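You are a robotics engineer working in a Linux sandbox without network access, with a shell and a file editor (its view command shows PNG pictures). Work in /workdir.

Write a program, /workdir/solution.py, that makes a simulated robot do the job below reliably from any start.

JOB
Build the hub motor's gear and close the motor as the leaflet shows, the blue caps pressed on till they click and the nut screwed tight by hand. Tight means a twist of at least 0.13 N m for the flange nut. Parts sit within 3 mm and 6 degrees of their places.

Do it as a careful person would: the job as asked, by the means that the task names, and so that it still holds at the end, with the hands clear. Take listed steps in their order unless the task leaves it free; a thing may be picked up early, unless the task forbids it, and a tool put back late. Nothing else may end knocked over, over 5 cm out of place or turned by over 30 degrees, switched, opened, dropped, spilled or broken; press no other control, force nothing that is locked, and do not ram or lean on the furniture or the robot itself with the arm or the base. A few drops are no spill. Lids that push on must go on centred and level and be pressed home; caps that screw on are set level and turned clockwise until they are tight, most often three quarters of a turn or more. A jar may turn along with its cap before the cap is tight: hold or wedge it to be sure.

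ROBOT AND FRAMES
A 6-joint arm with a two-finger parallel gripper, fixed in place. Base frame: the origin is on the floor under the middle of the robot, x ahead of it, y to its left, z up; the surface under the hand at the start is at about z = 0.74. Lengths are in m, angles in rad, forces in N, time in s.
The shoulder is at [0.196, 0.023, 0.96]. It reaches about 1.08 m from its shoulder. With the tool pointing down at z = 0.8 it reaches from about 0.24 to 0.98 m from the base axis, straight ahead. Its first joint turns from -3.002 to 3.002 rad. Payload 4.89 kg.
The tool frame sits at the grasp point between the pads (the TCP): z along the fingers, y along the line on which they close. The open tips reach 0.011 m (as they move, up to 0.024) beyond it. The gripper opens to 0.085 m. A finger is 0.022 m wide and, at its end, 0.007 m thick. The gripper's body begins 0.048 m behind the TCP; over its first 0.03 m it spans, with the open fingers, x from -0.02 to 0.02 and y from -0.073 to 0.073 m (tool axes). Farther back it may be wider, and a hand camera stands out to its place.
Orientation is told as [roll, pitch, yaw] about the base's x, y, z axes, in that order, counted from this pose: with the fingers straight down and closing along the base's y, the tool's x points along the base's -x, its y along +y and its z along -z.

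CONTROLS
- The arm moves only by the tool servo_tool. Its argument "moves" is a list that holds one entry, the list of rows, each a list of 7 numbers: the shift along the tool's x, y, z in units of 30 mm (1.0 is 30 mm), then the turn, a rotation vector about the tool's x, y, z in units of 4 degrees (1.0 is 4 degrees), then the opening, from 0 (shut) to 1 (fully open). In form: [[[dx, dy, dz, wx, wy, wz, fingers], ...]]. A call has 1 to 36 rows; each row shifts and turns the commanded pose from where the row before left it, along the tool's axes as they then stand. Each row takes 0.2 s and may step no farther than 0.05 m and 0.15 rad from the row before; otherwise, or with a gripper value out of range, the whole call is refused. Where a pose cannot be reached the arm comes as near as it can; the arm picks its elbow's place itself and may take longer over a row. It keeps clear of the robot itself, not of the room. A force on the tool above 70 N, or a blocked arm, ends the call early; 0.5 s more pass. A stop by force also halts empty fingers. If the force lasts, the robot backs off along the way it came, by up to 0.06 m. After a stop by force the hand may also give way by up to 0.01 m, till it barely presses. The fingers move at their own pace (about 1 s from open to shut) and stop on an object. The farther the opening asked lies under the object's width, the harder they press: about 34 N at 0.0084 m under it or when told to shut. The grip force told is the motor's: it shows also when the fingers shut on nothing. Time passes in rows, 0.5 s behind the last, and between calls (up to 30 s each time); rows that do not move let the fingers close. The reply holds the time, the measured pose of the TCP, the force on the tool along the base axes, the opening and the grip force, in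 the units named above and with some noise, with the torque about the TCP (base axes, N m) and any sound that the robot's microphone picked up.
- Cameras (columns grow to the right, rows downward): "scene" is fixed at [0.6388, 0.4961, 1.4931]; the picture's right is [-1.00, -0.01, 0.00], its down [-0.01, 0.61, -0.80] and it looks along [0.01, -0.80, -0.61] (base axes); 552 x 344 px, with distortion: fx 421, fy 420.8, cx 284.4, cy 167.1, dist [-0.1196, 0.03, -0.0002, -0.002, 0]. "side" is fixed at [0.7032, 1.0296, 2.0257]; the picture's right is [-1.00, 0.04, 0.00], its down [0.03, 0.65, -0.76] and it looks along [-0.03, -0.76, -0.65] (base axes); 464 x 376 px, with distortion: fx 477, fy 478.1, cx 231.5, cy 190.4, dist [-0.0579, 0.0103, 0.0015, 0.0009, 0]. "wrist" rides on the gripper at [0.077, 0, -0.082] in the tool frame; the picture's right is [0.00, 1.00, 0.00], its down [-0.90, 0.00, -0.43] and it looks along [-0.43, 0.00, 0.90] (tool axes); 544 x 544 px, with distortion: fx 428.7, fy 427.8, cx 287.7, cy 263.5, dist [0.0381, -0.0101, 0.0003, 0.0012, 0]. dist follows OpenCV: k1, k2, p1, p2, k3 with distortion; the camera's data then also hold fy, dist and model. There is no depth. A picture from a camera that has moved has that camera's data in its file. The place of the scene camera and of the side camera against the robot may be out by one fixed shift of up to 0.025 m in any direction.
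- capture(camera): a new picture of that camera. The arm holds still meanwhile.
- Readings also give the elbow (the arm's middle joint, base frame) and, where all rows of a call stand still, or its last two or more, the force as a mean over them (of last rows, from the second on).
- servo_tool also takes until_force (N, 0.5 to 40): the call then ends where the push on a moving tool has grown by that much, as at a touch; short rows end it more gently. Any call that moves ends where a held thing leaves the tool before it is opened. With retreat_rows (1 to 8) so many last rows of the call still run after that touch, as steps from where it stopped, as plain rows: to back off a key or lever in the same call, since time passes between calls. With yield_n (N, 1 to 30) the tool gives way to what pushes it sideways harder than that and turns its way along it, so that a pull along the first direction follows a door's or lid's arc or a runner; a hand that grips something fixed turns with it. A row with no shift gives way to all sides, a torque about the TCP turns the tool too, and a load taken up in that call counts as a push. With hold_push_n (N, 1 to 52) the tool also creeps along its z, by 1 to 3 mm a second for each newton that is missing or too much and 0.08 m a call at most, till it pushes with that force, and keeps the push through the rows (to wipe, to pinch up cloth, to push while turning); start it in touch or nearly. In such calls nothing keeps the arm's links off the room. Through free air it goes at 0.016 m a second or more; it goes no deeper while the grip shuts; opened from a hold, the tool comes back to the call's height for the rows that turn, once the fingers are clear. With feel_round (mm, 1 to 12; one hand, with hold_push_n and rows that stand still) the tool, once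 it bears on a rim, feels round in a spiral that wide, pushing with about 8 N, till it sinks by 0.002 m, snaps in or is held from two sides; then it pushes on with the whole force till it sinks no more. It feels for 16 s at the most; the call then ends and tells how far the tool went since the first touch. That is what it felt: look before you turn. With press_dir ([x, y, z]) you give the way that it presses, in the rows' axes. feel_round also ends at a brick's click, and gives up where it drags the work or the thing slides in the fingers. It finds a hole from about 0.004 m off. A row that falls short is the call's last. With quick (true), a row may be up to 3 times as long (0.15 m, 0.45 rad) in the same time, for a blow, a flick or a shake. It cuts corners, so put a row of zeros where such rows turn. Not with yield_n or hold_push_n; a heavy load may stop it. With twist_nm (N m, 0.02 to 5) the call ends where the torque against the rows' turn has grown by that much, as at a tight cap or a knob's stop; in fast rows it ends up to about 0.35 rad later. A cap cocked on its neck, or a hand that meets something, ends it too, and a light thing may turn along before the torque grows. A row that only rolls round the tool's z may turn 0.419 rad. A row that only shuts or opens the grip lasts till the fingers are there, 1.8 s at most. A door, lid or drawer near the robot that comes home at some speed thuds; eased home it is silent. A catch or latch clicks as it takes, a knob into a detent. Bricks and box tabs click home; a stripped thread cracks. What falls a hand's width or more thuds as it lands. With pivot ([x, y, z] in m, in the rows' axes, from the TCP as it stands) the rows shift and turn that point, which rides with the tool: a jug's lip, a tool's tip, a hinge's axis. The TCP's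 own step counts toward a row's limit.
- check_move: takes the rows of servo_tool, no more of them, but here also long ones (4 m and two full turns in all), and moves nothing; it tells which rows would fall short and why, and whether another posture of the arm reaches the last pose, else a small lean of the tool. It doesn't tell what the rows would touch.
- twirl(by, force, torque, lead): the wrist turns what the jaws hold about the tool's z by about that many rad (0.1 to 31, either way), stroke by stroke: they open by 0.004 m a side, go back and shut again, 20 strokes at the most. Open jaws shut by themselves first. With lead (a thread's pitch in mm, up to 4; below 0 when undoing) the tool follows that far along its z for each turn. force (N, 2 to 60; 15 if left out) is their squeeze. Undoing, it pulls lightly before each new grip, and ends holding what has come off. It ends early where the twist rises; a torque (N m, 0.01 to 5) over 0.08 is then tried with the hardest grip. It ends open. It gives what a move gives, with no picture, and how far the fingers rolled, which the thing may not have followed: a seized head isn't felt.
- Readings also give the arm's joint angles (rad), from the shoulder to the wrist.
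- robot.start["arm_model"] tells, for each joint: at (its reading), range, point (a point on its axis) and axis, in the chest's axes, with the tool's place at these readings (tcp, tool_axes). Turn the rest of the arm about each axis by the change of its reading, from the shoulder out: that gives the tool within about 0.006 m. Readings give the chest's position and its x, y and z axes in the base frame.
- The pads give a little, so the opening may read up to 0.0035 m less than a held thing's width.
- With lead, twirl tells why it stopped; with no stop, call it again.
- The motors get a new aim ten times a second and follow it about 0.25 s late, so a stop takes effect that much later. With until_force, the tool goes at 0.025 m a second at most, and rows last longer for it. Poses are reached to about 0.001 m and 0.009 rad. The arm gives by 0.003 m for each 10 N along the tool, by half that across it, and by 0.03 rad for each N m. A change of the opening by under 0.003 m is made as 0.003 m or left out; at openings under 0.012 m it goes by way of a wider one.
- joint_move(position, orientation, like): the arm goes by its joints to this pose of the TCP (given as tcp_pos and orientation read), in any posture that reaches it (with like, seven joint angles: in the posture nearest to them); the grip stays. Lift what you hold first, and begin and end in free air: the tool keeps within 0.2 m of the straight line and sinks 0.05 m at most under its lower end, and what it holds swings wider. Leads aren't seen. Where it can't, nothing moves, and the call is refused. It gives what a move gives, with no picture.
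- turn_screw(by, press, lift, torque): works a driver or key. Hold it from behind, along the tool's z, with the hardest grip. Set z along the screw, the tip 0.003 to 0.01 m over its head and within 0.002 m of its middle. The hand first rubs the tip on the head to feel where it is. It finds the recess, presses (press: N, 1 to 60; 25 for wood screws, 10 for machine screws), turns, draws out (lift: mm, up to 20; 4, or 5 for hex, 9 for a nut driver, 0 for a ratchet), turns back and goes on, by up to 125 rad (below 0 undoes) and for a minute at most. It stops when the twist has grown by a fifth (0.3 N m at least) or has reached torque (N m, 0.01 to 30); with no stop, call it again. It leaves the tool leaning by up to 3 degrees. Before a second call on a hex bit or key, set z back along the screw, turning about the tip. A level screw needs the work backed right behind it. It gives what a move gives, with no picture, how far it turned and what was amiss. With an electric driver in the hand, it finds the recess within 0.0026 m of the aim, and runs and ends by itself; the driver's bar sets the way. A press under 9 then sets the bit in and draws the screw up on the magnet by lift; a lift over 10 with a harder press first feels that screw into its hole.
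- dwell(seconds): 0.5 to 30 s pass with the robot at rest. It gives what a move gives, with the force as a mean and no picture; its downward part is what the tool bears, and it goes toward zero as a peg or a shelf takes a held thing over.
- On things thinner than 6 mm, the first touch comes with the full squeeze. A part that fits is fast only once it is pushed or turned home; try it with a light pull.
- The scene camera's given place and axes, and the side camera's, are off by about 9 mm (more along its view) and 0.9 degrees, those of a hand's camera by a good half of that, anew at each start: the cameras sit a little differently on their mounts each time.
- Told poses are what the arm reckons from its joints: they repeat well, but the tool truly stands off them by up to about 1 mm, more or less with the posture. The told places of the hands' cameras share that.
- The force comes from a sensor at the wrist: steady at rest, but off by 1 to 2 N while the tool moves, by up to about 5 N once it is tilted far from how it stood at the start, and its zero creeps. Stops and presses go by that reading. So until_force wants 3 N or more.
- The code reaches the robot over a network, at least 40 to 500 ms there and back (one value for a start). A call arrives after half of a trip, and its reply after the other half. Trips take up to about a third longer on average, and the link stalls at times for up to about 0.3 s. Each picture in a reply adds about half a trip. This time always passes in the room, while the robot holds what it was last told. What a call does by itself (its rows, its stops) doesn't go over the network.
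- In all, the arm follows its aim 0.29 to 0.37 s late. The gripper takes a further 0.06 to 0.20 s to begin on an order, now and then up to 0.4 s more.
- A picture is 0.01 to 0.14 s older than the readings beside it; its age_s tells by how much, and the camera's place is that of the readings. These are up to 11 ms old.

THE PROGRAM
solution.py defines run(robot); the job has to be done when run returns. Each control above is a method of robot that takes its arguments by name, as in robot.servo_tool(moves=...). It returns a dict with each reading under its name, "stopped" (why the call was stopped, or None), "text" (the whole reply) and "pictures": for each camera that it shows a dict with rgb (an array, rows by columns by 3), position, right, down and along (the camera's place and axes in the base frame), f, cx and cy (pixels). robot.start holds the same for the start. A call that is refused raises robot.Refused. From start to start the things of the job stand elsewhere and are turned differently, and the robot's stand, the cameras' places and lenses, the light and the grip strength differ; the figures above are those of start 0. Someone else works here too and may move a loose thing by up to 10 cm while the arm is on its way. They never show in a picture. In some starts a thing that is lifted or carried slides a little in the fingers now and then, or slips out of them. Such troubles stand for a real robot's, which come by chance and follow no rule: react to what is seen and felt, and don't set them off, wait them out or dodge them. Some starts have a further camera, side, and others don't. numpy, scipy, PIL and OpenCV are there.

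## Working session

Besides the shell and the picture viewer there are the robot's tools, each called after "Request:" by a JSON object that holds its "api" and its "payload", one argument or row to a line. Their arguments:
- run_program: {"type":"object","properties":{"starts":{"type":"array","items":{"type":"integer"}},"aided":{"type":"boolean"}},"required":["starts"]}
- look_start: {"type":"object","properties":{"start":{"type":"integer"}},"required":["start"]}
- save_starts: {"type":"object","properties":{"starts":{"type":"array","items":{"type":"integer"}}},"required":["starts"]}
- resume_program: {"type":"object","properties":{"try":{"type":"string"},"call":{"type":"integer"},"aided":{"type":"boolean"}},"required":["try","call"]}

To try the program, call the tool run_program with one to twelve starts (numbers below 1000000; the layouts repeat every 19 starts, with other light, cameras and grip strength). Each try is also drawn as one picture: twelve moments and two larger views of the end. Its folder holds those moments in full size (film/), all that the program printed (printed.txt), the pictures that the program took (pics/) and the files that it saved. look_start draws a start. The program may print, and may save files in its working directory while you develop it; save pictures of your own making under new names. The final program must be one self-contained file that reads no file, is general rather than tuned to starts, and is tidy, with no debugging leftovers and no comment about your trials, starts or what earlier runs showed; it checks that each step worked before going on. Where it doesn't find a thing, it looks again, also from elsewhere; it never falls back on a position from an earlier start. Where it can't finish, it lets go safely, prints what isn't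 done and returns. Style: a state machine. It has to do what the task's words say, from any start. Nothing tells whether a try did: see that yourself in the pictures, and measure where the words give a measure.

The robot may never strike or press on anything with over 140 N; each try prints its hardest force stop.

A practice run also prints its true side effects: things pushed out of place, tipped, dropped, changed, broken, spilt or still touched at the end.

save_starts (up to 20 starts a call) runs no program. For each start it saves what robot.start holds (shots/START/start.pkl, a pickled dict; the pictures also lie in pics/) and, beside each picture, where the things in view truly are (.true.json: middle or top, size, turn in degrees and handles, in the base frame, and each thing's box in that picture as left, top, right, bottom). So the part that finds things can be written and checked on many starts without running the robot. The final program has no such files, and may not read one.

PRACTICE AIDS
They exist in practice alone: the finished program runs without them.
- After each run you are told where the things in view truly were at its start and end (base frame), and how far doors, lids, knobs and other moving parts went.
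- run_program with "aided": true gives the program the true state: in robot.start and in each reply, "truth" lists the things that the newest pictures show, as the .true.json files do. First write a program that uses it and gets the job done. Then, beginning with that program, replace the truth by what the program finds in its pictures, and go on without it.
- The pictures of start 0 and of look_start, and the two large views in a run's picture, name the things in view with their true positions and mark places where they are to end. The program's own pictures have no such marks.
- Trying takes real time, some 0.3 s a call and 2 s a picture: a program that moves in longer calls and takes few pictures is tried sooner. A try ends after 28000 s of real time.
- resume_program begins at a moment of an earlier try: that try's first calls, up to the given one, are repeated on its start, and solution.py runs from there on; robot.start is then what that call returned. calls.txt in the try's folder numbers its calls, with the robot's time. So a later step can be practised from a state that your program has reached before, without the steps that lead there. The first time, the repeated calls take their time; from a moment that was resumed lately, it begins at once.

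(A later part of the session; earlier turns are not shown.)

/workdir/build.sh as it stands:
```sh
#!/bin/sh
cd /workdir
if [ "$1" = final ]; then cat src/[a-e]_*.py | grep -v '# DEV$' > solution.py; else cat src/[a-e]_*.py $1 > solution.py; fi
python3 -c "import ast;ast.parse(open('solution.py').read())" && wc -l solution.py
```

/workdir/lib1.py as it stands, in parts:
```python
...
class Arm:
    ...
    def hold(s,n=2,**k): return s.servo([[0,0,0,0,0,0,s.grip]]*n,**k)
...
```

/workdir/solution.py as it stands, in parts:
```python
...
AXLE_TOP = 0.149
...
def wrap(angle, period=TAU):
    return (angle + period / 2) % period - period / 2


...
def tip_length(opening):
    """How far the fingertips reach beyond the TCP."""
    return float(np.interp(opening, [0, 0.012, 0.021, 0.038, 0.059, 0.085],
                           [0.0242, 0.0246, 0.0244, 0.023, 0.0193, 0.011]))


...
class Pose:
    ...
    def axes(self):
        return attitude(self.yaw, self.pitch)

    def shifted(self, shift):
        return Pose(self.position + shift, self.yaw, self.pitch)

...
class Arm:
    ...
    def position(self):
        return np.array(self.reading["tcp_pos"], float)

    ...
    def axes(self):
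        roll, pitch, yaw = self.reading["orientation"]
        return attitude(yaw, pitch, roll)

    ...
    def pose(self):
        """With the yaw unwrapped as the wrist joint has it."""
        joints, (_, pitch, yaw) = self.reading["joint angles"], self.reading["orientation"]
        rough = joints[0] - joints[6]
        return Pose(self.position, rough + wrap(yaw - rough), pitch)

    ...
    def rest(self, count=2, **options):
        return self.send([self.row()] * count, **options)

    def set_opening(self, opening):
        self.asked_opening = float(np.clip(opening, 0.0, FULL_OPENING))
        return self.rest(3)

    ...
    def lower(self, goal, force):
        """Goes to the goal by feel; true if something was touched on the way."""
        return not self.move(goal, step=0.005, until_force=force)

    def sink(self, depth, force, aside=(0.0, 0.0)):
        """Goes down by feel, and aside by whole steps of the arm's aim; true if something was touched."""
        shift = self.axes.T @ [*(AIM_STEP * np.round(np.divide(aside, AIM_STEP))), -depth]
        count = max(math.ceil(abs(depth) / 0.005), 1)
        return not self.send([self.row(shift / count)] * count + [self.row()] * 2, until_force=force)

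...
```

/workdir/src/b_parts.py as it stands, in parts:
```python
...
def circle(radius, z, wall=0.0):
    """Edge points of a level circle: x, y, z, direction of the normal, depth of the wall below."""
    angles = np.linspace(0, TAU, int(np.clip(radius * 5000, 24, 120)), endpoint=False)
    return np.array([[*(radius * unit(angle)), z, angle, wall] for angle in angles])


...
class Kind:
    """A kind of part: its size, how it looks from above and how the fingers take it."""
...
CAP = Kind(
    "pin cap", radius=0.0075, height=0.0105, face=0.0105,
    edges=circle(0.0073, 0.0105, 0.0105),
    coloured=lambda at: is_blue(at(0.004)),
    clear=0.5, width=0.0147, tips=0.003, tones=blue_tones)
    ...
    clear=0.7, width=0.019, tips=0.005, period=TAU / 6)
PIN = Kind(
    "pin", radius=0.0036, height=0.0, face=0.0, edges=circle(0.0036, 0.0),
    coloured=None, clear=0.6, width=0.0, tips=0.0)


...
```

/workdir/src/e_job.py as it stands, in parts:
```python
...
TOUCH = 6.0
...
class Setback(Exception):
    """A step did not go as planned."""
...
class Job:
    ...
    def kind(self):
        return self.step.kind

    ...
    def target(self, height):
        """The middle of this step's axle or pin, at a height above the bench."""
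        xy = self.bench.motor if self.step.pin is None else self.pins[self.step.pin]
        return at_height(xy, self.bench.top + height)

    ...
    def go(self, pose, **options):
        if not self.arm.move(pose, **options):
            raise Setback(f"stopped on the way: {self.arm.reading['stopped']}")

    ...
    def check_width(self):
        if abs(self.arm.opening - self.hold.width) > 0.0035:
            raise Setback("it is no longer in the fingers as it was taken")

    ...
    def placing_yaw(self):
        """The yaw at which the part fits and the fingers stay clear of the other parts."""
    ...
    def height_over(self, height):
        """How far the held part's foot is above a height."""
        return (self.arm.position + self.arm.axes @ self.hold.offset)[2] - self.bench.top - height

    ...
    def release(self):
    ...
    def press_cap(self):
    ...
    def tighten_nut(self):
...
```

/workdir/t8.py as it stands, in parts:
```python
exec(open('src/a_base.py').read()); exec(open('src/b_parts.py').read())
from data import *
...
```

```bash
cd /workdir && cat src/d_bench.py
```

```text
# ---------------------------------------------------------------- the bench

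def hand_shape(opening):
    """The fingers, the gripper's body and the camera as balls in the tool frame: x, y, z, radius."""
    sections = finger_sections(opening)[::-1]
    balls = [[0.085, 0, -0.097, 0.035], [0, 0, -0.125, 0.045], [0, 0, -0.18, 0.05]]
    for z in np.linspace(sections[0, 0], sections[-1, 0], 21):
        inner, outer, half = (np.interp(z, sections[:, 0], sections[:, k]) for k in (1, 2, 3))
        balls += [[x, side * y, z, 0] for side in (-1, 1)
                  for y in (inner, (inner + outer) / 2, outer) for x in np.linspace(-half, half, 5)]
    return np.array(balls)


def camera_pose(point, height, yaw, lean=0.26):
    """A pose from which the camera, `height` above a point, sees it `lean` off straight down."""
    for pitch in np.arange(0, -0.75, -0.05):
        camera = at_height(point[:2] - unit(yaw) * height * math.tan(lean - pitch), point[2] + height)
        pose = Pose(camera - attitude(yaw, pitch) @ CAMERA_IN_TOOL, yaw, pitch)
        if pose.reachable:
            return pose
    return None


@dataclass
class Grip:
    pose: Pose
    opening: float
    room: float             # between the hand and what stands near
    plain: bool             # the part can go on the motor as it is held


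@dataclass
class Bench:
    """What stands where. The motor's place is on the bench top, below its axle."""
    motor: np.ndarray
    across: float           # over the bench, away from the robot
    notch: float
    leaflet: tuple = None
    parts: list = field(default_factory=list)

    @property
    def top(self):
        return self.motor[2]

    def place(self, depth, left):
        """A place on the bench top, told from the motor."""
        return self.motor + [*(depth * unit(self.across) + left * unit(self.across + TAU / 4)), 0]

    def leaflet_frame(self):
        left, right = self.leaflet
        along = bearing(right - left)
        return (left + right) / 2, unit(along), unit(along + TAU / 4), distance(left, right) / 2

    def gaps(self, points, without=None):
        """How far points are from the nearest thing that stands on the bench."""
        z = points[..., 2] - self.top

        def gap(aside, above):
            return np.hypot(np.maximum(aside, 0), np.maximum(above, 0)) + np.minimum(np.maximum(aside, above), 0)

        def from_axis(place):
            return np.hypot(points[..., 0] - place[0], points[..., 1] - place[1])

        plate = abs((points - self.motor)[..., :2] @ np.c_[unit(self.across), unit(self.across + TAU / 4)])
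        gaps = [gap(gap(plate[..., 0] - PLATE_HALF, plate[..., 1] - PLATE_HALF), z - PLATE_TOP - 0.004)]
        gaps += [gap(from_axis(self.motor) - radius, z - top) for radius, top in MOTOR_OUTLINE]
        gaps += [gap(from_axis(part.place) - part.kind.radius, z - part.kind.height)
                 for part in self.parts if part is not without]
        if self.leaflet:
            middle, along, back, half = self.leaflet_frame()
            depth = (points[..., :2] - middle) @ back
            before = (z * LEAFLET_LEAN - depth * LEAFLET_TOP) / math.hypot(LEAFLET_LEAN, LEAFLET_TOP)
            gaps.append(gap(abs((points[..., :2] - middle) @ along) - half, np.maximum(before, z - LEAFLET_TOP)))
        return np.min(gaps, 0)

    def room(self, pose, shape, without=None):
        """The least gap between a hand of this shape, with the wrist behind it, and those things."""
        wrist, _, plane = pose.wrist
        joint = wrist - [*(WRIST_AHEAD * unit(plane)), 0]
        forearm = joint - [*(WRIST_ASIDE * unit(plane + TAU / 4)), 0]
        points = np.vstack([pose.position + shape[:, :3] @ pose.axes.T, wrist, joint, forearm])
        return float(np.min(self.gaps(points, without) - np.r_[shape[:, 3], 0.06, 0.06, 0.06]))

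    def hide_fixtures(self, view):
        for radius, top in MOTOR_OUTLINE:
            view.hide(self.motor + np.vstack([circle(radius, z)[:, :3] for z in (PLATE_TOP, top)]))
        if self.leaflet:
            back = self.leaflet_frame()[2]
            view.hide([[*(end + depth * back), self.top + z] for end in self.leaflet
                       for depth, z in ((0, 0), (LEAFLET_LEAN, LEAFLET_TOP), (LEAFLET_DEPTH, 0))])

    def take_note(self, view, wanted):
        """Brings the list of loose parts up to date; `wanted` counts the loose parts of each kind."""
        self.hide_fixtures(view)
        centre = at_height(view.on_plane([view.middle * [1, 0.8]], self.top)[0], self.top)
        half = min(0.65 * np.linalg.norm(view.origin - centre), 0.33)
        for kind, count in wanted.items():
            found = [part for part in find_parts(view, kind, centre, half) if self.may_lie_at(part)]
            found.sort(key=lambda part: -part.score)
            others = [part for part in self.parts if part.kind is not kind]
            elsewhere = [part for part in self.parts if part.kind is kind
                         and all(distance(part.place, new.place) > 0.012 for new in found)
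                         and not self.in_plain_view(view, part, centre, half)]
            self.parts = others + (found + elsewhere)[:count]

    def may_lie_at(self, part):
        return distance(part.place, FIRST_AXIS) < 1.15 and distance(part.place, self.motor) < 0.72

    @staticmethod
    def in_plain_view(view, part, centre, half):
        _, seen, _ = view.around(part.place, part.place[2] + part.kind.face, [part.kind.radius + 0.005], 24)
        return seen.all() and distance(part.place, centre) < 0.7 * half

    def plan_grip(self, part, avoid=()):
        """The way to take a part that leaves the hand most room, or None if it is out of reach."""
        kind, ahead = part.kind, outwards(part.place)
        if kind.period:
            stride = kind.period / (2 if kind is NUT else 1)
            yaws = nearest_yaw(part.turn, stride, part.place) + stride * np.arange(-6, 7)
        else:
            yaws = nearest_yaw(self.across, TAU / 4, part.place) + np.arange(-26, 27) * TAU / 48
        best, least_cost = None, np.inf
        for pitch, shift, margin in itertools.product(dict.fromkeys((kind.pitch, 0.0, -0.15, -0.3, -0.45, -0.6)),
                                                      (0, -0.004, 0.004, -0.007, 0.007), (0.013, 0.008)):
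            from_low_corner = FINGER_HALF_WIDTH * math.cos(pitch) + np.sign(pitch) * shift
            if from_low_corner * math.tan(abs(pitch)) > 0.0042 or from_low_corner < 0.0035:
                continue
            plain = pitch == kind.pitch and not shift
            handicap = (0 if plain else 5) + 3 * abs(pitch - kind.pitch) + 250 * abs(shift) + (margin < 0.01)
            opening = max(kind.width, 0.022 * (kind is NUT)) + margin
            shape = hand_shape(opening)
            shape[:, 2] += tip_length(kind.width) - tip_length(opening)
            for yaw, (forward, left) in itertools.product(sorted(yaws, key=lambda y: abs(y - ahead)), kind.holds):
                cost = handicap + abs(yaw - ahead) + 6 * sum(abs(yaw - tried) < 0.3 for tried in avoid)
                if cost >= least_cost:
                    continue
                tips = part.place + [*((forward + shift) * unit(yaw) + left * unit(yaw + TAU / 4)),
                                     kind.tips + FINGER_HALF_WIDTH * abs(math.sin(pitch))]
                pose = Pose(tips - tip_length(kind.width) * attitude(yaw, pitch)[:, 2], yaw, pitch)
                if pose.reachable:
                    room = self.room(pose, shape, part)
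                    cost += np.interp(room, [-0.05, 0, 0.002, 0.005, 0.012], [200, 16, 8, 2.5, 0])
                    if cost < least_cost:
                        best, least_cost = Grip(pose, opening, room, plain), cost
        return best

    def free_place(self, kind, near):
        """A place with room all round, on the robot's side of the motor and close to `near`."""
        places = np.array([self.place(depth, left) for depth in np.arange(-0.14, 0.03, 0.02)
                           for left in np.arange(-0.36, 0.37, 0.02)])
        room = np.minimum(self.gaps(places) - kind.radius, 0.05)
        far = np.array([distance(p, near) + 5 * max(distance(p, FIRST_AXIS) - 0.78, 0) for p in places])
        return places[np.argmax(room - 0.05 * far)]
```

```bash
cd /workdir && cat src/e_job.py
```

```text
# ---------------------------------------------------------------- the job

@dataclass(frozen=True)
class Step:
    kind: Kind
    entry: float            # height of the part's foot as it meets the axle, pin or gears
    rest: float             # ... where it comes to rest
    home: float             # ... once it is pressed or screwed home
    pin: int = None

    def __str__(self):
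        return self.kind.name + ("" if self.pin is None else f" {self.pin + 1}")


STEPS = (Step(CARRIER, AXLE_TOP, FLOOR, FLOOR),
         Step(SUN, AXLE_TOP, RIM_TOP, RIM_TOP),
         *(Step(PLANET, PIN_TOP, RIM_TOP, RIM_TOP, pin) for pin in range(3)),
         *(Step(CAP, PIN_TOP, 0.089, 0.0878, pin) for pin in range(3)),
         Step(RING, 0.099, RIM_TOP, RIM_TOP),
         Step(COVER, AXLE_TOP, 0.0755, 0.0755),
         Step(SPACER, AXLE_TOP, 0.120, 0.120),
         Step(NUT, AXLE_TOP, 0.143, 0.132))

# Turn from the bench's cross direction, pitch and camera distance.
CALIBRATION_VIEWS = ((0, 0.44, 0.28), (0, -0.4, 0.28), (0.9, 0, 0.23), (1.75, 0, 0.27), (1.75, 0.4, 0.27),
                     (0, 0, 0.22), (-0.9, 0, 0.27), (-1.75, 0, 0.23), (-1.75, 0.4, 0.27))
# Depth and distance to the left, from the motor.
SURVEY_SPOTS = ((0.12, 0.13), (0.12, 0.38), (-0.12, 0.38), (-0.12, 0.13),
                (-0.12, -0.13), (-0.12, -0.38), (0.12, -0.38), (0.12, -0.13))
OUTER_SPOTS = ((0.3, -0.35), (0.15, -0.6), (-0.1, -0.6), (-0.1, 0.6), (0.15, 0.6), (0.3, 0.35))
SURVEY_HEIGHT = 0.42
TOUCH = 6.0
NUT_PITCH = 1.75
NUT_TORQUE = 0.2
MOST_SETBACKS = 9


class Setback(Exception):
    """A step did not go as planned."""


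@dataclass
class Hold:
    """A part in the fingers."""
    offset: np.ndarray      # from the TCP to the middle of its foot, in the tool's axes
    turn: float             # its turn less the tool's yaw
    pitch: float
    width: float

    def pose_for(self, place, yaw):
        return Pose(place - attitude(yaw, self.pitch) @ self.offset, yaw, self.pitch)


class Job:
    """A state machine: each state is a method that returns the next one, or None at the end."""

    def __init__(self, robot):
        self.robot = robot
        self.arm = Arm(robot)
        self.bench = None
        self.sighted = None         # rough middle and turn of the motor's dots
        self.pins = []
        self.done = 0
        self.setbacks = 0
        self.part = None
        self.grip = None
        self.hold = None
        self.failed_yaws = []

    def run(self):
        state = self.find_motor
        while state:
            try:
                state = state()
            except (Setback, self.robot.Refused) as setback:
                print(f"{self.step}: {setback}")
                self.setbacks += 1
                if state == self.give_up:
                    return
                state = self.recover if self.bench and self.setbacks <= MOST_SETBACKS else self.give_up

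    @property
    def step(self):
        return STEPS[self.done]

    @property
    def kind(self):
        return self.step.kind

    def loose(self):
        """How many parts of each kind are still to go on."""
        return Counter(step.kind for step in STEPS[self.done:])

    def target(self, height):
        """The middle of this step's axle or pin, at a height above the bench."""
        xy = self.bench.motor if self.step.pin is None else self.pins[self.step.pin]
        return at_height(xy, self.bench.top + height)

    # ------------------------------------------------------------ moving and looking

    def go(self, pose, **options):
        if not self.arm.move(pose, **options):
            raise Setback(f"stopped on the way: {self.arm.reading['stopped']}")

    def travel(self, goal):
        """Up, across and down, no higher than it takes to clear what stands on the bench."""
        shape = hand_shape(self.arm.opening)[::3]
        if self.hold:
            foot = self.hold.offset + circle(self.kind.radius, 0)[::4, :3] @ attitude(0, self.hold.pitch)
            shape = np.vstack([shape, np.c_[foot, np.zeros(len(foot))]])
        start = self.arm.pose
        lowest = max(start.position[2], goal.position[2])
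        for z in np.arange(lowest, max(lowest, self.bench.top + 0.4) + 0.01, 0.02):
            route = [start.at(z).towards(goal.at(z), share) for share in np.linspace(0, 1, 25)]
            if min(self.bench.room(pose, shape, self.part) for pose in route) > 0.018:
                break
        if z > start.position[2] + 0.002:
            self.go(self.within_reach(start.at(z)))
        self.go(self.within_reach(goal.at(z)))
        if z > goal.position[2] + 0.002:
            self.go(goal)

    @staticmethod
    def within_reach(pose):
        for drawn_in in np.arange(0, 0.2, 0.01):
            nearer = pose.shifted([*(-drawn_in * unit(outwards(pose.position))), 0])
            if nearer.reachable:
                return nearer
        return pose

    def look_at(self, point, height, turn=0.0):
        """A picture of a place on the bench, or None if the hand can't get there."""
        shape = hand_shape(self.arm.opening)
        for rise in (0.0, 0.06, 0.12):
            pose = camera_pose(point, height + rise, outwards(point) + turn)
            if pose and self.bench.room(pose, shape) > 0.025:
                self.travel(pose)
                return self.arm.look()
        return None

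    def scan(self, point, height, turn=0.0):
        view = self.look_at(point, height, turn)
        if view:
            self.bench.take_note(view, self.loose())

    def part_in_hand(self, reach):
        """The held part as the camera sees it: its offset in the tool's axes, and the match."""
        view = self.arm.look()
        expected = view.tool_place + view.tool_axes @ self.hold.offset
        seen = fit_part(view, self.kind, expected, reach, self.arm.pose.yaw + self.hold.turn, shaded=True)
        return (seen.place - view.tool_place) @ view.tool_axes, seen

    def check_width(self):
        if abs(self.arm.opening - self.hold.width) > 0.0035:
            raise Setback("it is no longer in the fingers as it was taken")

    # ------------------------------------------------------------ states: getting to know the bench

    def find_motor(self):
        self.arm.set_opening(FULL_OPENING)
        hints = [find_mat(View(picture)) for name, picture in self.robot.start["pictures"].items() if name != "wrist"]
        sweep = [FIRST_AXIS + reach * unit(angle) for reach in (0.62, 0.8) for angle in (-0.9, -0.45, 0.0, 0.45)]
        for spot in [hint for hint in hints if hint is not None] + sweep:
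            pose = camera_pose(at_height(spot, NOMINAL_BENCH), SURVEY_HEIGHT + 0.02, outwards(spot))
            if not pose:
                continue
            self.go(self.arm.pose.at(max(self.arm.position[2], pose.position[2])))
            self.go(pose)
            view = self.arm.look()
            dots = find_dot_circle(view, spot, NOMINAL_BENCH, 0.3)
            if dots and len(measure_dots(view, dots[0], NOMINAL_BENCH + FLOOR, dots[1])[0]) >= 4:
                self.sighted = dots
                return self.calibrate_camera
        print("The motor wasn't found.")
        return self.give_up

    def calibrate_camera(self):
        centre, turn = self.sighted
        sight = [-math.sin(CAMERA_LEAN), 0, math.cos(CAMERA_LEAN)]
        pictures = []
        for swing, pitch, reach in CALIBRATION_VIEWS:
            yaw = outwards(centre) + swing
            tool = at_height(centre, NOMINAL_BENCH + FLOOR) - attitude(yaw, pitch) @ (
                CAMERA_IN_TOOL + np.multiply(sight, reach))
            self.go(Pose(tool, yaw, pitch))
            pictures.append(self.arm.look().picture)
        fit = calibrate(pictures, centre, NOMINAL_BENCH, turn)
        if not fit or fit[2] > 0.6:
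            raise Setback("the camera couldn't be calibrated on the motor")
        motor, self.arm.mount = fit[0][:3] - [0, 0, FLOOR], fit[1]
        notch, side = find_notches(View(pictures[0], self.arm.mount), motor, motor[2])
        self.bench = Bench(motor, nearest_yaw(side, TAU / 4, motor), notch)
        print("motor", motor.round(4), "mount", self.arm.mount.round(4), round(fit[2], 2), np.degrees([notch, side]).round(1))  # DEV
        return self.locate_leaflet

    def locate_leaflet(self):
        bench = self.bench
        self.go(Pose(at_height(bench.motor, bench.top + 0.34), bench.across))
        for left in (0.0, 0.12, -0.12):
            pose = camera_pose(bench.place(0.19, left), SURVEY_HEIGHT + 0.04, bench.across, lean=0.35)
            if pose and not bench.leaflet:
                self.go(pose)
                bench.leaflet = find_leaflet(self.arm.look(), bench.motor, bench.across)
        print("leaflet", bench.leaflet)  # DEV
        return self.survey

    def survey(self):
        for spot in SURVEY_SPOTS:
            self.scan(self.bench.place(*spot), SURVEY_HEIGHT)
            if len(self.bench.parts) == len(STEPS):
                break
        print("parts", len(self.bench.parts))  # DEV
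        return self.choose_part

    def search(self):
        """Looks for a missing part: where it was, then all over the bench and from other sides."""
        looks = [(self.part.place, 0.32, 0.0)] if self.part else []
        for turn, spots in ((0.0, SURVEY_SPOTS + OUTER_SPOTS), (1.3, SURVEY_SPOTS), (-1.3, SURVEY_SPOTS)):
            looks += [(self.bench.place(*spot), SURVEY_HEIGHT - 0.04 * abs(turn), turn) for spot in spots]
        self.part = None
        self.arm.set_opening(FULL_OPENING)
        for look in looks:
            self.scan(*look)
            if any(part.kind is self.kind for part in self.bench.parts):
                return self.choose_part
        print(f"The {self.kind.name} wasn't found.")
        return self.give_up

    # ------------------------------------------------------------ states: taking a part

    def choose_part(self):
        grips = {part: self.bench.plan_grip(part, self.failed_yaws)
                 for part in self.bench.parts if part.kind is self.kind}
        within_reach = [part for part, grip in grips.items() if grip]
        if not grips:
            return self.search
        if not within_reach:
            self.part = None
            self.bench.parts = [part for part in self.bench.parts if part not in grips]
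            raise Setback("it lies out of reach")
        self.part = min(within_reach, key=lambda part: (grips[part].room < 0.005, distance(part.place, self.arm.position)))
        self.grip = grips[self.part]
        return self.approach

    def approach(self):
        """Hovers over the part and measures it from there."""
        part, kind = self.part, self.kind
        self.arm.asked_opening = self.grip.opening
        self.travel(self.grip.pose.shifted([0, 0, kind.height - kind.tips + 0.045]))
        view = self.arm.look()
        seen = fit_part(view, kind, part.place, 0.005, part.turn)
        print(self.step, "hover", ((seen.place - part.place) * 1000).round(1), round(seen.score, 2), "room", round(self.grip.room, 3), self.grip.plain, round(self.grip.pose.yaw, 2), self.grip.pose.pitch)  # DEV
        if seen.score < 0.85 * kind.clear or not has_its_colours(view, seen):
            self.bench.parts.remove(part)
            raise Setback("it isn't where it was seen")
        shift = seen.place - part.place
        part.place, part.turn = seen.place, seen.turn
        grip = self.bench.plan_grip(part, self.failed_yaws)
        if grip and abs(grip.pose.yaw - self.grip.pose.yaw) < 0.3 and grip.pose.pitch == self.grip.pose.pitch:
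            self.grip = grip
        else:
            self.grip.pose = self.grip.pose.shifted(shift)
        return self.take

    def take(self):
        arm, part, pose = self.arm, self.part, self.grip.pose
        arm.asked_opening = self.grip.opening
        self.go(pose.shifted([0, 0, self.kind.height - self.kind.tips + 0.022]))
        if arm.lower(pose.shifted([0, 0, 0.005]), TOUCH) or arm.lower(pose, TOUCH):
            if arm.position[2] > pose.position[2] + 0.002:
                self.failed_yaws.append(pose.yaw)
                raise Setback("the hand met something on its way down")
        arm.set_opening(0.0)
        if not -0.003 < arm.opening - self.kind.width < 0.004:
            raise Setback(f"the fingers closed to {arm.opening:.4f} m")
        forward, left, _ = (part.place - arm.position) @ arm.axes
        sides = [-left for _, left in self.kind.holds]
        centred = part.place + arm.axes[:, 1] * (min(sides, key=lambda side: abs(side - left)) - left)
        self.hold = Hold((centred - arm.position) @ arm.axes, 0.0, pose.pitch, arm.opening)
        if self.kind.period:
            self.hold.turn = wrap(part.turn - arm.pose.yaw, self.kind.period)
        return self.lift

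    def lift(self):
        offset, seen = self.part_in_hand(0.002)
        print("  grip", (self.hold.offset * 1000).round(1), ((offset - self.hold.offset) * 1000).round(1), round(seen.score, 2), round(self.arm.opening, 4))  # DEV
        if seen.score > 0.3:
            self.hold.offset = (self.hold.offset + offset) / 2
        self.go(self.arm.pose.shifted([0, 0, 0.04]), step=0.015)
        self.check_width()
        return self.carry if self.grip.plain else self.set_down

    def set_down(self):
        """Stands the part on a free place, to take it anew."""
        self.bench.parts.remove(self.part)
        place = self.bench.free_place(self.kind, self.arm.position)
        self.part.place = place
        self.bench.parts.append(self.part)
        pose = self.hold.pose_for(place, nearest_yaw(self.arm.pose.yaw, TAU / 4, place))
        self.travel(pose.shifted([0, 0, 0.035]))
        self.arm.lower(pose.shifted([0, 0, -0.005]), 4.0)
        self.part.turn = self.arm.pose.yaw + self.hold.turn
        self.let_go(0.05)
        self.failed_yaws = []
        self.grip = self.bench.plan_grip(self.part)
        return self.approach

    def let_go(self, rise):
        self.arm.set_opening(self.arm.opening + 0.008)
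        self.hold = None
        self.go(self.arm.pose.shifted([0, 0, rise]), step=0.015)

    # ------------------------------------------------------------ states: putting it on

    def placing_yaw(self):
        """The yaw at which the part fits and the fingers stay clear of the other parts."""
        motor = self.bench.motor
        if self.kind is CARRIER:
            return nearest_yaw(self.bench.notch - self.hold.turn, TAU / 3, motor)
        if self.kind is RING:
            gap = self.bench.notch + TAU / 6
            return nearest_yaw(gap + np.sign(self.hold.offset[1]) * TAU / 4, TAU / 3, motor)
        if self.step.pin is not None:
            return nearest_yaw(bearing(self.pins[self.step.pin] - motor[:2]), TAU / 2, motor)
        return outwards(motor)

    def carry(self):
        self.travel(self.hold.pose_for(self.target(AXLE_TOP + 0.022), self.placing_yaw()))
        self.check_width()
        offset, seen = self.part_in_hand(0.004)
        slide = offset - self.hold.offset
        print("  above", (slide * 1000).round(1), round(seen.score, 2), round(wrap(seen.turn - self.arm.pose.yaw - self.hold.turn, self.kind.period or 1e-9), 3), round(self.arm.opening, 4))  # DEV
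        if seen.score < 0.3 or abs(slide[0]) > 0.001 or abs(slide[1]) > 0.002:
            raise Setback("it slid in the fingers")
        return self.insert

    def height_over(self, height):
        """How far the held part's foot is above a height."""
        return (self.arm.position + self.arm.axes @ self.hold.offset)[2] - self.bench.top - height

    def insert(self):
        arm, step = self.arm, self.step
        yaw = self.placing_yaw()
        for rise in (0.012, 0.007, 0.002):
            if arm.lower(self.hold.pose_for(self.target(step.entry + rise), yaw), TOUCH):
                break
        error = self.target(0) - arm.position - arm.axes @ self.hold.offset
        print("  entry", (error[:2] * 1000).round(2), end=" ")  # DEV
        for attempt in range(3):
            arm.lower(arm.pose.shifted([0, 0, -self.height_over(step.rest) - 0.004]), TOUCH + 3 * attempt)
            self.check_width()
            print("short", round(self.height_over(step.rest) * 1000, 1), arm.reading["contact_force"], end=" ")  # DEV
            if self.height_over(step.rest) < 0.002:
                print()  # DEV
                return self.release
            if attempt < 2:
                arm.rest(5, hold_push_n=8, feel_round=3, press_dir=list(-arm.axes[2]))
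                print("felt", arm.told[-200:])  # DEV
        raise Setback(f"it stuck {self.height_over(step.rest):.4f} m above its place")

    def release(self):
        self.bench.parts.remove(self.part)
        self.part = None
        if self.kind is NUT:
            self.hold = None
            return self.tighten_nut
        self.let_go(0.014)
        return self.press_cap if self.kind is CAP else self.inspect

    def press_cap(self):
        arm = self.arm
        arm.set_opening(0.0)
        touching = Pose(self.target(self.step.rest + CAP.height + tip_length(0.0)), arm.pose.yaw)
        arm.lower(touching.shifted([0, 0, 0.002]), TOUCH)
        arm.lower(touching.shifted([0, 0, -0.018]), 40)
        clicked = "snap" in arm.told
        if not clicked:
            arm.rest(10, hold_push_n=52)
            clicked = "snap" in arm.told
        print("  press", clicked, round((arm.position[2] - touching.position[2]) * 1000, 1))  # DEV
        self.go(touching.shifted([0, 0, 0.01]), step=0.01)
        if not clicked:
            raise Setback("it didn't click")
        return self.inspect

    def tighten_nut(self):
        arm = self.arm
        for _ in range(4):
            arm.reading = self.robot.twirl(by=31, force=20, torque=NUT_TORQUE, lead=NUT_PITCH)
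            arm.asked_opening = arm.opening
            print("  twirl", arm.reading["stopped"], arm.position, arm.reading["ft_torque"])  # DEV
            if "twist" in (arm.reading["stopped"] or ""):
                return self.inspect
        raise Setback("it didn't come tight")

    def seated(self):
        """Whether a picture from above shows this step's part in its place."""
        bench, place = self.bench, self.target(self.step.home)
        yaw = outwards(bench.motor)
        aside = 0.05 if (place - bench.motor)[:2] @ unit(yaw + TAU / 4) > 0 else -0.05
        self.go(self.arm.pose.at(max(self.arm.position[2], bench.top + 0.2)))
        self.arm.asked_opening = 0.06
        self.travel(Pose(at_height(place[:2] + aside * unit(yaw + TAU / 4) + 0.015 * unit(yaw), place[2] + 0.15), yaw))
        view = self.arm.look()
        seen = fit_part(view, self.kind, place, 0.004, bench.notch if self.kind is CARRIER else None)
        print("  seated", ((seen.place - place)[:2] * 1000).round(2), round(seen.score, 2), has_its_colours(view, seen), round(seen.turn - bench.notch, 3), end=" ")  # DEV
        if seen.score < 0.6 * self.kind.clear or distance(seen.place, place) > 0.0018:
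            return False
        if self.kind is CARRIER:
            self.pins = [bench.motor[:2] + PIN_CIRCLE * unit(seen.turn + k * TAU / 3) for k in range(3)]
        for number in {step.pin for step in STEPS[self.done + 1:]} - {None}:
            pin = fit_part(view, PIN, at_height(self.pins[number], bench.top + PIN_TOP), 0.001)
            print("pin", ((pin.place[:2] - self.pins[number]) * 1000).round(2), round(pin.score, 2), end=" ")  # DEV
            if pin.score > PIN.clear:
                self.pins[number] = (self.pins[number] + pin.place[:2]) / 2
        print()  # DEV
        return True

    def inspect(self):
        if not self.seated():
            raise Setback("it isn't seen in its place")
        return self.next_step

    def next_step(self):
        if self.done + 1 == len(STEPS):
            return self.finish
        self.done, self.setbacks, self.failed_yaws = self.done + 1, 0, []
        return self.choose_part

    # ------------------------------------------------------------ states: recovering and ending

    def recover(self):
        arm = self.arm
        arm.rest()
        if self.hold and abs(arm.opening - self.hold.width) < 0.0035:
            if distance(arm.position, self.bench.motor) < 0.08:
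                self.go(arm.pose.shifted([0, 0, max(-self.height_over(AXLE_TOP + 0.03), 0)]), step=0.01)
            return self.set_down
        self.hold = None
        arm.set_opening(max(arm.opening, self.kind.width) + 0.006)
        self.go(arm.pose.shifted([0, 0, 0.05]), step=0.015)
        return self.search

    def finish(self):
        self.go(self.arm.pose.shifted([0, 0, 0.08]))
        print("The gear is built and the motor is closed.")

    def give_up(self):
        print("Not done:", ", ".join(str(step) for step in STEPS[self.done:]))


def run(robot):
    Job(robot).run()
```

```bash
cd /workdir && cat > ed1.py <<'EOF'
import re
def sub(path, old, new):
    s = open(path).read()
    assert s.count(old) == 1, (path, s.count(old), old[:60])
    open(path, "w").write(s.replace(old, new))
def between(path, a, b, new):
    s = open(path).read()
    i = s.index(a); j = s.index(b, i)
    open(path, "w").write(s[:i] + new + s[j:])
EOF
cat > ed2.py <<'EOF'
from ed1 import *
sub("src/b_parts.py", '''PIN = Kind(
    "pin", radius=0.0036, height=0.0, face=0.0, edges=circle(0.0036, 0.0),
    coloured=None, clear=0.6, width=0.0, tips=0.0)
''', "")
J = "src/e_job.py"
sub(J, '''    width: float

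    def pose_for''', '''    width: float
    shown: np.ndarray = None    # the offset that the camera showed when it was taken

    def pose_for''')
sub(J, '''        if seen.score > 0.3:
            self.hold.offset = (self.hold.offset + offset) / 2
''', '''        self.hold.shown = offset if seen.score > FAINT else self.hold.offset
        self.hold.offset = (self.hold.offset + self.hold.shown) / 2
''')
sub(J, "TOUCH = 6.0\n", "FAINT = 0.25\nTOUCH = 6.0\n")
between(J, "        slide = offset - self.hold.offset", "    def release(self):", '''        slide = offset - self.hold.shown
        print("  above", (slide * 1000).round(1), round(seen.score, 2), round(wrap(seen.turn - self.arm.pose.yaw - self.hold.turn, self.kind.period or 1e-9), 3), round(self.arm.opening, 4))  # DEV
        if seen.score < FAINT or abs(slide[0]) > 0.001 or abs(slide[1]) > 0.002:
            raise Setback("it slid in the fingers")
        return self.insert

    def from_target(self, height):
        """From this step's axle or pin, at a height, to the held part's foot."""
        return self.arm.position + self.arm.axes @ self.hold.offset - self.target(height)

    def insert(self):
        arm, step = self.arm, self.step
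        arm.clicked = False
        touched = arm.lower(self.hold.pose_for(self.target(step.entry + 0.012), self.placing_yaw()), TOUCH)
        for _ in range(2):
            touched = touched or arm.sink(0.004, TOUCH, -self.from_target(0)[:2])
        print("  entry", (self.from_target(0) @ arm.axes * 1000).round(2)[:2], end=" ")  # DEV
        for attempt in range(3):
            arm.sink(self.from_target(step.rest)[2] + 0.004, TOUCH + 2 * attempt)
            self.check_width()
            print("short", (self.from_target(step.rest) @ arm.axes * [1000, 1000, -1000]).round(2), arm.reading["contact_force"], end=" ")  # DEV
            if self.from_target(step.rest)[2] < 0.002:
                print()  # DEV
                return self.release
            if attempt == 2 or not self.feel_for_hole():
                break
        raise Setback(f"it stuck {self.from_target(step.rest)[2]:.4f} m above its place")

    def feel_for_hole(self):
        self.arm.rest(5, hold_push_n=8, feel_round=3, press_dir=list(-self.arm.axes[2]))
        print("felt", self.arm.reading["text"][-200:])  # DEV
        return "sank" in (self.arm.reading["stopped"] or "") or self.arm.clicked

''')
between(J, "    def press_cap(self):", "    def tighten_nut(self):", '''    def press_cap(self):
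        arm = self.arm
        arm.set_opening(0.0)
        home = Pose(self.target(self.step.home + CAP.height + tip_length(0.0)), arm.pose.yaw)
        self.go(home.shifted([0, 0, 0.008]), step=0.01)
        arm.sink(0.012, TOUCH)
        print("  touch", round((arm.position[2] - home.position[2]) * 1000, 1), end=" ")  # DEV
        arm.sink(0.02, 40)
        if not arm.clicked:
            arm.rest(10, hold_push_n=52)
        print("press", arm.clicked, round((arm.position[2] - home.position[2]) * 1000, 1), arm.reading["contact_force"])  # DEV
        pressed = arm.clicked or arm.position[2] < home.position[2] - 0.0003
        self.go(home.shifted([0, 0, 0.012]), step=0.01)
        if not pressed:
            raise Setback("it didn't click")
        return self.inspect

''')
between(J, "        for number in {step.pin for step", "        print()  # DEV\n        return True", "")
sub(J, "max(-self.height_over(AXLE_TOP + 0.03), 0)", "max(-self.from_target(AXLE_TOP + 0.03)[2], 0)")
sub(J, '''                print(f"{self.step}: {setback}")
''', '''                print(f"{self.step}: {setback}")
                print("   at", self.arm.reading["clock"], state.__name__)  # DEV
''')
EOF
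python3 ed2.py && ./build.sh && grep -n "told\b" solution.py
```

```text
1264 solution.py
100:    """A picture with its camera; `mount` corrects the told place and axes of the camera."""
105:        told = np.array([picture[key] for key in ("right", "down", "along")], float)
106:        self.origin = np.array(picture["position"], float) + np.array(mount[:3]) @ told
107:        self.axes = Rotation.from_rotvec(mount[3:]).as_matrix() @ told
644:        told, view = View(picture), View(picture, self.mount)
645:        view.tool_axes = told.axes.T @ self.camera_axes
646:        view.tool_place = told.origin - view.tool_axes @ self.camera_place
700:        """A place on the bench top, told from the motor."""
```

Request:
{"api": "run_program", "payload": {
  "starts": [38,43,50]
}}

```text
start 38: the program ran to its end; ended at 956 s after 392 calls; force stops 0; side effects: none; picture: runs/016_start38/film.png
truly, at the start (base frame, m): planet carrier middle [0.828, -0.262, 0.754], turned -133.0 degrees; sun gear middle [0.778, -0.194, 0.751], turned -133.0 degrees; planet gear middle [0.918, -0.157, 0.746], turned -8.0 degrees; planet gear middle [0.837, -0.106, 0.746], turned 93.0 degrees; planet gear middle [0.979, -0.183, 0.746], turned -134.0 degrees; ring gear middle [0.53, -0.396, 0.746], turned -105.0 degrees; motor cover middle [0.453, -0.585, 0.763], turned 96.0 degrees; axle spacer middle [0.536, -0.203, 0.746], turned -176.0 degrees; pin cap middle [0.74, -0.049, 0.745], turned 153.0 degrees; pin cap middle [0.625, -0.114, 0.745], turned -104.0 degrees; pin cap middle [0.756, -0.147, 0.745], turned 61.0 degrees; flange nut middle [0.583, -0.296, 0.747], turned -107.0 degrees
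truly, at the end (base frame, m): planet carrier middle [0.692, -0.337, 0.82], turned -135.0 degrees; sun gear middle [0.686, -0.332, 0.826], turned -147.0 degrees; planet gear middle [0.694, -0.303, 0.821], turned -108.0 degrees; planet gear middle [0.708, -0.353, 0.821], turned 53.0 degrees; planet gear middle [0.658, -0.339, 0.821], turned -113.0 degrees; ring gear middle [0.686, -0.332, 0.822], turned -85.0 degrees; motor cover middle [0.686, -0.332, 0.838], turned 138.0 degrees; axle spacer middle [0.686, -0.332, 0.866], turned 178.0 degrees; pin cap middle [0.657, -0.339, 0.833], turned 176.0 degrees; pin cap middle [0.694, -0.303, 0.833], turned 176.0 degrees; pin cap middle [0.707, -0.353, 0.833], turned 31.0 degrees; flange nut middle [0.686, -0.332, 0.879], turned -90.0 degrees; hub motor leaflet middle [0.843, -0.514, 0.873], turned -137.0 degrees
.0, 0.0, 0.0], [0.0, 1.0, 0.0], [0.0, 0.0, 1.0]]
stopped in row 5: it sank and bears again, or is held from two sides; the commanded pose is now the measured one
short [-0.26 -2.15 -0.07] [0.0, -0.3, 7.1] 
  touch 1.1 press True -1.0 [-5.5, 5.1, 36.0]
  seated [-1.46 -0.06] 0.9 True 0.784 
pin cap 3 hover [-1.  -0.3  0. ] 0.91 room 0.124 True -0.13 0.0
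  grip [ 0.3  0.  28. ] [ 0.2 -0.8 -0. ] 0.93 0.0147
  above [ 0.   0.2 -0. ] 0.89 -0.0 0.0147
  entry [-0.07 -0.81] short [ 0.08 -0.67  4.3 ] [-0.6, 0.1, 0.2] felt  0.0001, 0.9598]
chest axes: [[1.0, 0.0001, 0.0], [-0.0001, 1.0, 0.0], [0.0, 0.0, 1.0]]
stopped in row 5: it sank and bears again, or is held from two sides; the commanded pose is now the measured one
short [-0.48  0.24 -0.19] [-1.1, 0.4, 7.5] 
  touch 1.1 press True -0.6 [-6.6, 3.1, 37.3]
  seated [0.13 0.13] 0.9 True 0.784 
ring gear hover [-0.1 -0.7  0. ] 0.9 room 0.037 True -0.65 0.35
  grip [-2.3 51.4 30.1] [-2.4 -0.7 -0.9] 0.82 0.0092
  above [ 0.4 -0.5  0.1] 0.72 -0.0 0.0092
  entry [35.99  0.08] short [0.56 0.29 0.27] [-0.1, 0.3, -1.2] 
  seated [ 1.56 -0.56] 0.61 True 0.784 
motor cover hover [-0.4 -0.3  0. ] 0.88 room 0.14 True -0.91 0.0
  grip [-0.   0.  54.7] [-0.4 -0.7 -0. ] 0.77 0.0359
  above [ 1.  -0.2 -0. ] 0.78 0.0 0.0359
motor cover: it slid in the fingers
   at 631.1 carry
motor cover hover [-0.3  0.   0. ] 0.89 room 0.065 True -0.78 0.0
  grip [-0.  -0.  54.1] [-0.2 -0.8 -0. ] 0.79 0.0359
  above [ 0.4 -0.  -0. ] 0.77 0.0 0.0359
  entry [ 0.85 -0.39] short [ 0.5  -0.44 -0.2 ] [1.1, -0.1, -1.6] 
  seated [-0.56  0.33] 0.86 True 0.784 
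axle spacer hover [-0.3 -0.1  0. ] 0.81 room 0.062 True -0.39 0.0
  grip [ 0.   0.  27.9] [ 0.1 -0.7  0. ] 0.7 0.0221
  above [-0.1 -0.4 -0. ] 0.64 -0.0 0.0221
  entry [-1.33  0.8 ] short [0.21 0.08 0.2 ] [0.2, -0.5, 0.6] 
  seated [0.25 0.  ] 0.75 True 0.784 
flange nut hover [-0.6  0.1  0. ] 0.84 room 0.009 False -0.82 -0.15
  grip [-6.3  0.  31.9] [-0.5 -0.8  0.1] 0.93 0.0221
flange nut hover [ 1.  -0.6  0. ] 0.78 room 0.044 True -0.8 0.0
  grip [ 0.5  0.  29.1] [ 0.1 -0.8 -0. ] 0.77 0.0221
  above [-0.  -0.1 -0. ] 0.66 0.013 0.0221
  entry [0.53 0.71] short [ 0.74 -0.42 -0.1 ] [0.2, -0.6, 0.5] 
  twirl None [ 0.6855 -0.3319  0.9068] [0.01, 0.01, 0.0]
  twirl None [ 0.6862 -0.3317  0.9027] [0.0, 0.04, 0.0]
  twirl the twist at the wrist rose to the torque asked for [ 0.6857 -0.3314  0.9022] [-0.05, 0.06, 0.01]
  seated [-0.06  0.44] 0.76 False 1.316 
The gear is built and the motor is closed.

start 43: the program ran to its end; ended at 901 s after 377 calls; force stops 0; side effects: none; picture: runs/016_start43/film.png
truly, at the start (base frame, m): planet carrier middle [0.846, -0.201, 0.754], turned 101.0 degrees; sun gear middle [0.622, -0.106, 0.751], turned 161.0 degrees; planet gear middle [0.729, -0.143, 0.746], turned 154.0 degrees; planet gear middle [0.716, 0.036, 0.746], turned -77.0 degrees; planet gear middle [0.871, 0.052, 0.746], turned -52.0 degrees; ring gear middle [0.4, -0.333, 0.746], turned -38.0 degrees; motor cover middle [0.355, -0.526, 0.763], turned 136.0 degrees; axle spacer middle [0.483, -0.133, 0.746], turned -52.0 degrees; pin cap middle [0.545, -0.129, 0.745], turned 154.0 degrees; pin cap middle [0.556, 0.041, 0.745], turned -174.0 degrees; pin cap middle [0.744, 0.091, 0.745], turned 120.0 degrees; flange nut middle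 [0.238, -0.376, 0.747], turned -174.0 degrees
truly, at the end (base frame, m): planet carrier middle [0.572, -0.229, 0.82], turned 105.0 degrees; sun gear middle [0.58, -0.226, 0.826], turned -101.0 degrees; planet gear middle [0.601, -0.248, 0.821], turned 124.0 degrees; planet gear middle [0.587, -0.198, 0.821], turned 178.0 degrees; planet gear middle [0.551, -0.234, 0.821], turned -38.0 degrees; ring gear middle [0.581, -0.227, 0.822], turned -11.0 degrees; motor cover middle [0.58, -0.226, 0.838], turned 173.0 degrees; axle spacer middle [0.58, -0.226, 0.866], turned -60.0 degrees; flange nut middle [0.58, -0.226, 0.879], turned -147.0 degrees; hub motor leaflet middle [0.711, -0.497, 0.873], turned -140.0 degrees
ouch -0.3 press True -0.4 [-2.4, 1.2, 4.3]
  seated [0.38 0.  ] 0.8 True 0.785 
pin cap 2 hover [-0.2  0.7  0. ] 0.88 room 0.155 True 0.13 0.0
pin cap 2: the fingers closed to 0.0000 m
   at 434.5 take
pin cap 2 hover [-0.6  0.1  0. ] 0.88 room 0.181 True 0.26 0.0
  grip [ 0.6 -0.  28.2] [ 0.9  0.4 -0. ] 0.62 0.015
  above [-0.1 -1.5  0. ] 0.41 -0.0 0.015
  entry [1.04 0.18] short [ 1.09 -0.57 -0.9 ] [-0.1, 0.7, -0.5] 
  touch -0.1 press True -0.4 [-2.5, 1.5, 5.3]
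  seated [-0.19  0.19] 0.78 True 0.785 
pin cap 3 hover [-1.   0.3  0. ] 0.81 room 0.004 False -0.79 -0.15
  grip [-5.9 -0.  29.9] [ 0.7 -0.1 -0.1] 0.74 0.015
pin cap 3 hover [-0.1 -0.6  0. ] 0.88 room 0.029 True -0.13 0.0
  grip [-0.4  0.  27.8] [ 0.7 -0.3  0. ] 0.63 0.015
  above [-0.2 -0.7  0. ] 0.48 0.0 0.015
  entry [ 0.1  -0.04] short [ 0.32 -0.09  3.9 ] [0.2, 0.0, 0.3] felt -0.0001, 0.9599]
chest axes: [[1.0, -0.0001, 0.0], [0.0001, 1.0, 0.0], [0.0, 0.0, 1.0]]
stopped in row 5: it sank and bears again, or is held from two sides; the commanded pose is now the measured one
short [ 1.48 -0.46  0.32] [0.3, 0.0, 1.8] 
  touch 1.1 press True -0.4 [-2.1, 1.3, 5.0]
  seated [-0.19 -1.27] 0.84 True 0.785 
ring gear hover [0. 0. 0.] 0.89 room 0.034 True -0.79 0.35
  grip [-2.4 51.4 29.9] [-2.1  0.1 -0.8] 0.83 0.0092
  above [ 0.4 -0.7  0.2] 0.68 -0.0 0.0092
  entry [36.89  0.12] short [ 1.12 -0.16  0.76] [-0.2, 0.8, -2.7] 
  seated [ 1.11 -0.89] 0.56 True 0.785 
motor cover hover [0.6 0.6 0. ] 0.91 room 0.113 True -1.05 0.0
  grip [ 0.1 -0.  53.4] [ 0.9  0.2 -0. ] 0.81 0.036
  above [-0.1 -0.3  0. ] 0.79 -0.0 0.036
  entry [ 0.24 -0.53] short [-0.61  0.44  0.2 ] [-0.7, 0.0, -1.4] 
  seated [0.67 0.  ] 0.84 True 0.785 
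axle spacer hover [-0.4  0.8  0. ] 0.75 room 0.021 True -0.26 0.0
  grip [ 0.1  0.  28.1] [ 0.7  0.1 -0. ] 0.61 0.0218
  above [ 0.1 -0.5 -0. ] 0.54 -0.0 0.0218
  entry [-0.1   0.57] short [-0.05  0.25  0.3 ] [-0.6, 0.4, 0.7] 
  seated [0.83 0.  ] 0.74 True 0.785 
flange nut hover [0.  0.1 0. ] 0.85 room 0.212 True -0.96 0.0
  grip [ 0.5  0.  30. ] [ 0.6 -0.1  0. ] 0.68 0.0221
  above [ 0.2  0.  -0. ] 0.59 0.013 0.0221
  entry [-0.48  0.12] short [ 0.02  0.27 -0.11] [-0.5, 0.8, 1.3] 
  twirl None [ 0.5798 -0.2259  0.9086] [-0.08, -0.02, 0.02]
  twirl None [ 0.5798 -0.226   0.9055] [-0.01, 0.1, 0.01]
  twirl the twist at the wrist rose to the torque asked for [ 0.5801 -0.2261  0.9053] [0.01, -0.02, -0.01]
  seated [0.19 0.57] 0.72 False 0.303 
The gear is built and the motor is closed.

start 50: the program ran to its end; ended at 604 s after 345 calls; force stops 0; side effects: none; picture: runs/016_start50/film.png
truly, at the start (base frame, m): planet carrier middle [0.879, -0.203, 0.754], turned -46.0 degrees; sun gear middle [0.72, -0.149, 0.751], turned 98.0 degrees; planet gear middle [0.735, -0.222, 0.746], turned 48.0 degrees; planet gear middle [0.897, -0.042, 0.746], turned 80.0 degrees; planet gear middle [0.954, -0.091, 0.746], turned -61.0 degrees; ring gear middle [0.505, -0.473, 0.746], turned 130.0 degrees; motor cover middle [0.287, -0.522, 0.763], turned -101.0 degrees; axle spacer middle [0.455, -0.642, 0.746], turned -170.0 degrees; pin cap middle [0.559, -0.255, 0.745], turned -112.0 degrees; pin cap middle [0.692, -0.089, 0.745], turned 24.0 degrees; pin cap middle [0.646, -0.067, 0.745], turned 95.0 degrees; flange nut middle [0.404, -0.335, 0.747], turned 176.0 degrees
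truly, at the end (base frame, m): planet carrier middle [0.657, -0.302, 0.82], turned -135.0 degrees; sun gear middle [0.651, -0.296, 0.826], turned 87.0 degrees; planet gear middle [0.672, -0.318, 0.821], turned 130.0 degrees; planet gear middle [0.659, -0.268, 0.821], turned -26.0 degrees; planet gear middle [0.622, -0.304, 0.821], turned -38.0 degrees; ring gear middle [0.653, -0.298, 0.822], turned 102.0 degrees; motor cover middle [0.287, -0.522, 0.763], turned -101.0 degrees; axle spacer middle [0.455, -0.642, 0.746], turned -170.0 degrees; pin cap middle [0.622, -0.304, 0.833], turned -68.0 degrees; pin cap middle [0.672, -0.318, 0.833], turned -15.0 degrees; pin cap middle [0.659, -0.268, 0.833], turned -4.0 degrees; flange nut middle [0.404, -0.335, 0.747], turned 176.0 degrees; hub motor leaflet middle [0.832, -0.554, 0.873], turned -139.0 degrees
5, 0.2, 1.0] 
  seated [0.76 0.76] 0.86 True 0.787 
planet gear 3 hover [0.1 0.6 0. ] 0.88 room 0.156 True -0.13 0.0
  grip [ 0.7 -0.  26.3] [ 0.4 -0.6 -0. ] 0.92 0.0341
  above [-0.2  0.1  0. ] 0.91 -0.0 0.0341
  entry [0.37 0.26] short [0.   0.29 0.51] [0.0, -0.1, 0.3] 
  seated [0.25 0.  ] 0.85 True 0.787 
pin cap 1 hover [-0.4 -0.1  0. ] 0.9 room 0.03 True -0.13 0.0
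  grip [ 0.3 -0.  27.4] [ 0.5 -0.8  0. ] 0.92 0.0148
  above [ 0.3 -0.1 -0. ] 0.74 0.0 0.0148
  entry [-0.86 -0.66] short [-0.33 -0.38  4.09] [-0.4, 0.5, 0.3] felt .0, 0.9599]
chest axes: [[1.0, 0.0, 0.0], [0.0, 1.0, 0.0], [0.0, 0.0, 1.0]]
heard: snap
stopped in row 5: it sank and bears again, or is held from two sides; the commanded pose is now the measured one
short [ 0.24 -0.19 -1.3 ] [-1.6, 1.0, 7.6] 
  touch -0.0 press True -0.0 [-1.2, 0.8, 4.5]
  seated [ 0.63 -0.13] 0.88 True 0.787 
pin cap 2 hover [-0.7 -0.3  0. ] 0.89 room 0.07 True -0.13 0.0
  grip [ 0.1 -0.  27.4] [ 0.5 -1.  -0. ] 0.9 0.0148
  above [-0.1 -0.2  0. ] 0.61 0.0 0.0148
  entry [0.   0.07] short [ 0.3  -0.47  3.81] [0.1, 0.1, 0.4] felt ion: [0.0, 0.0, 0.9599]
chest axes: [[1.0, 0.0, 0.0], [0.0, 1.0, 0.0], [0.0, 0.0, 1.0]]
stopped in row 5: it sank and bears again, or is held from two sides; the commanded pose is now the measured one
short [-0.04 -2.39 -0.16] [0.1, 0.2, 1.2] 
  touch 1.2 press True -1.2 [-4.3, 4.9, 37.9]
  seated [-1.08  0.38] 0.89 True 0.787 
pin cap 3 hover [-0.8  0.5  0. ] 0.84 room 0.004 False -0.79 -0.15
  grip [-6.1 -0.  30.9] [ 0.1 -1.2 -0. ] 0.83 0.0148
pin cap 3 hover [0.3 0.8 0. ] 0.9 room 0.048 True -0.53 0.0
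  grip [ 0.4 -0.  27.6] [ 0.5 -0.8 -0. ] 0.93 0.0148
  above [-0.1  0.1 -0. ] 0.84 0.0 0.0148
  entry [ 0.28 -0.44] short [ 0.42 -0.39  3.6 ] [-0.4, 0.3, 0.4] felt 0, 0.0001, 0.96]
chest axes: [[1.0, 0.0001, 0.0], [-0.0001, 1.0, 0.0], [0.0, 0.0, 1.0]]
stopped in row 5: it sank and bears again, or is held from two sides; the commanded pose is now the measured one
short [-0.52  0.53 -0.18] [-0.5, 0.0, 1.0] 
  touch 1.3 press True -0.5 [-7.6, 3.8, 39.3]
  seated [0.25 0.32] 0.89 True 0.787 
ring gear hover [0.3 0.3 0. ] 0.93 room 0.043 True -0.79 0.35
  grip [ -1.4 -51.3  29.1] [-2.7 -0.9 -1. ] 0.94 0.0091
  above [-0.3  0.1 -0.1] 0.94 0.0 0.0091
  entry [35.86  0.74] short [0.62 0.62 1.59] [0.5, -0.7, -3.2] 
  seated [ 2.78 -1.33] 0.59 True 0.787 ring gear: it isn't seen in its place
   at 480.1 inspect
The ring gear wasn't found.
Not done: ring gear, motor cover, axle spacer, flange nut
```

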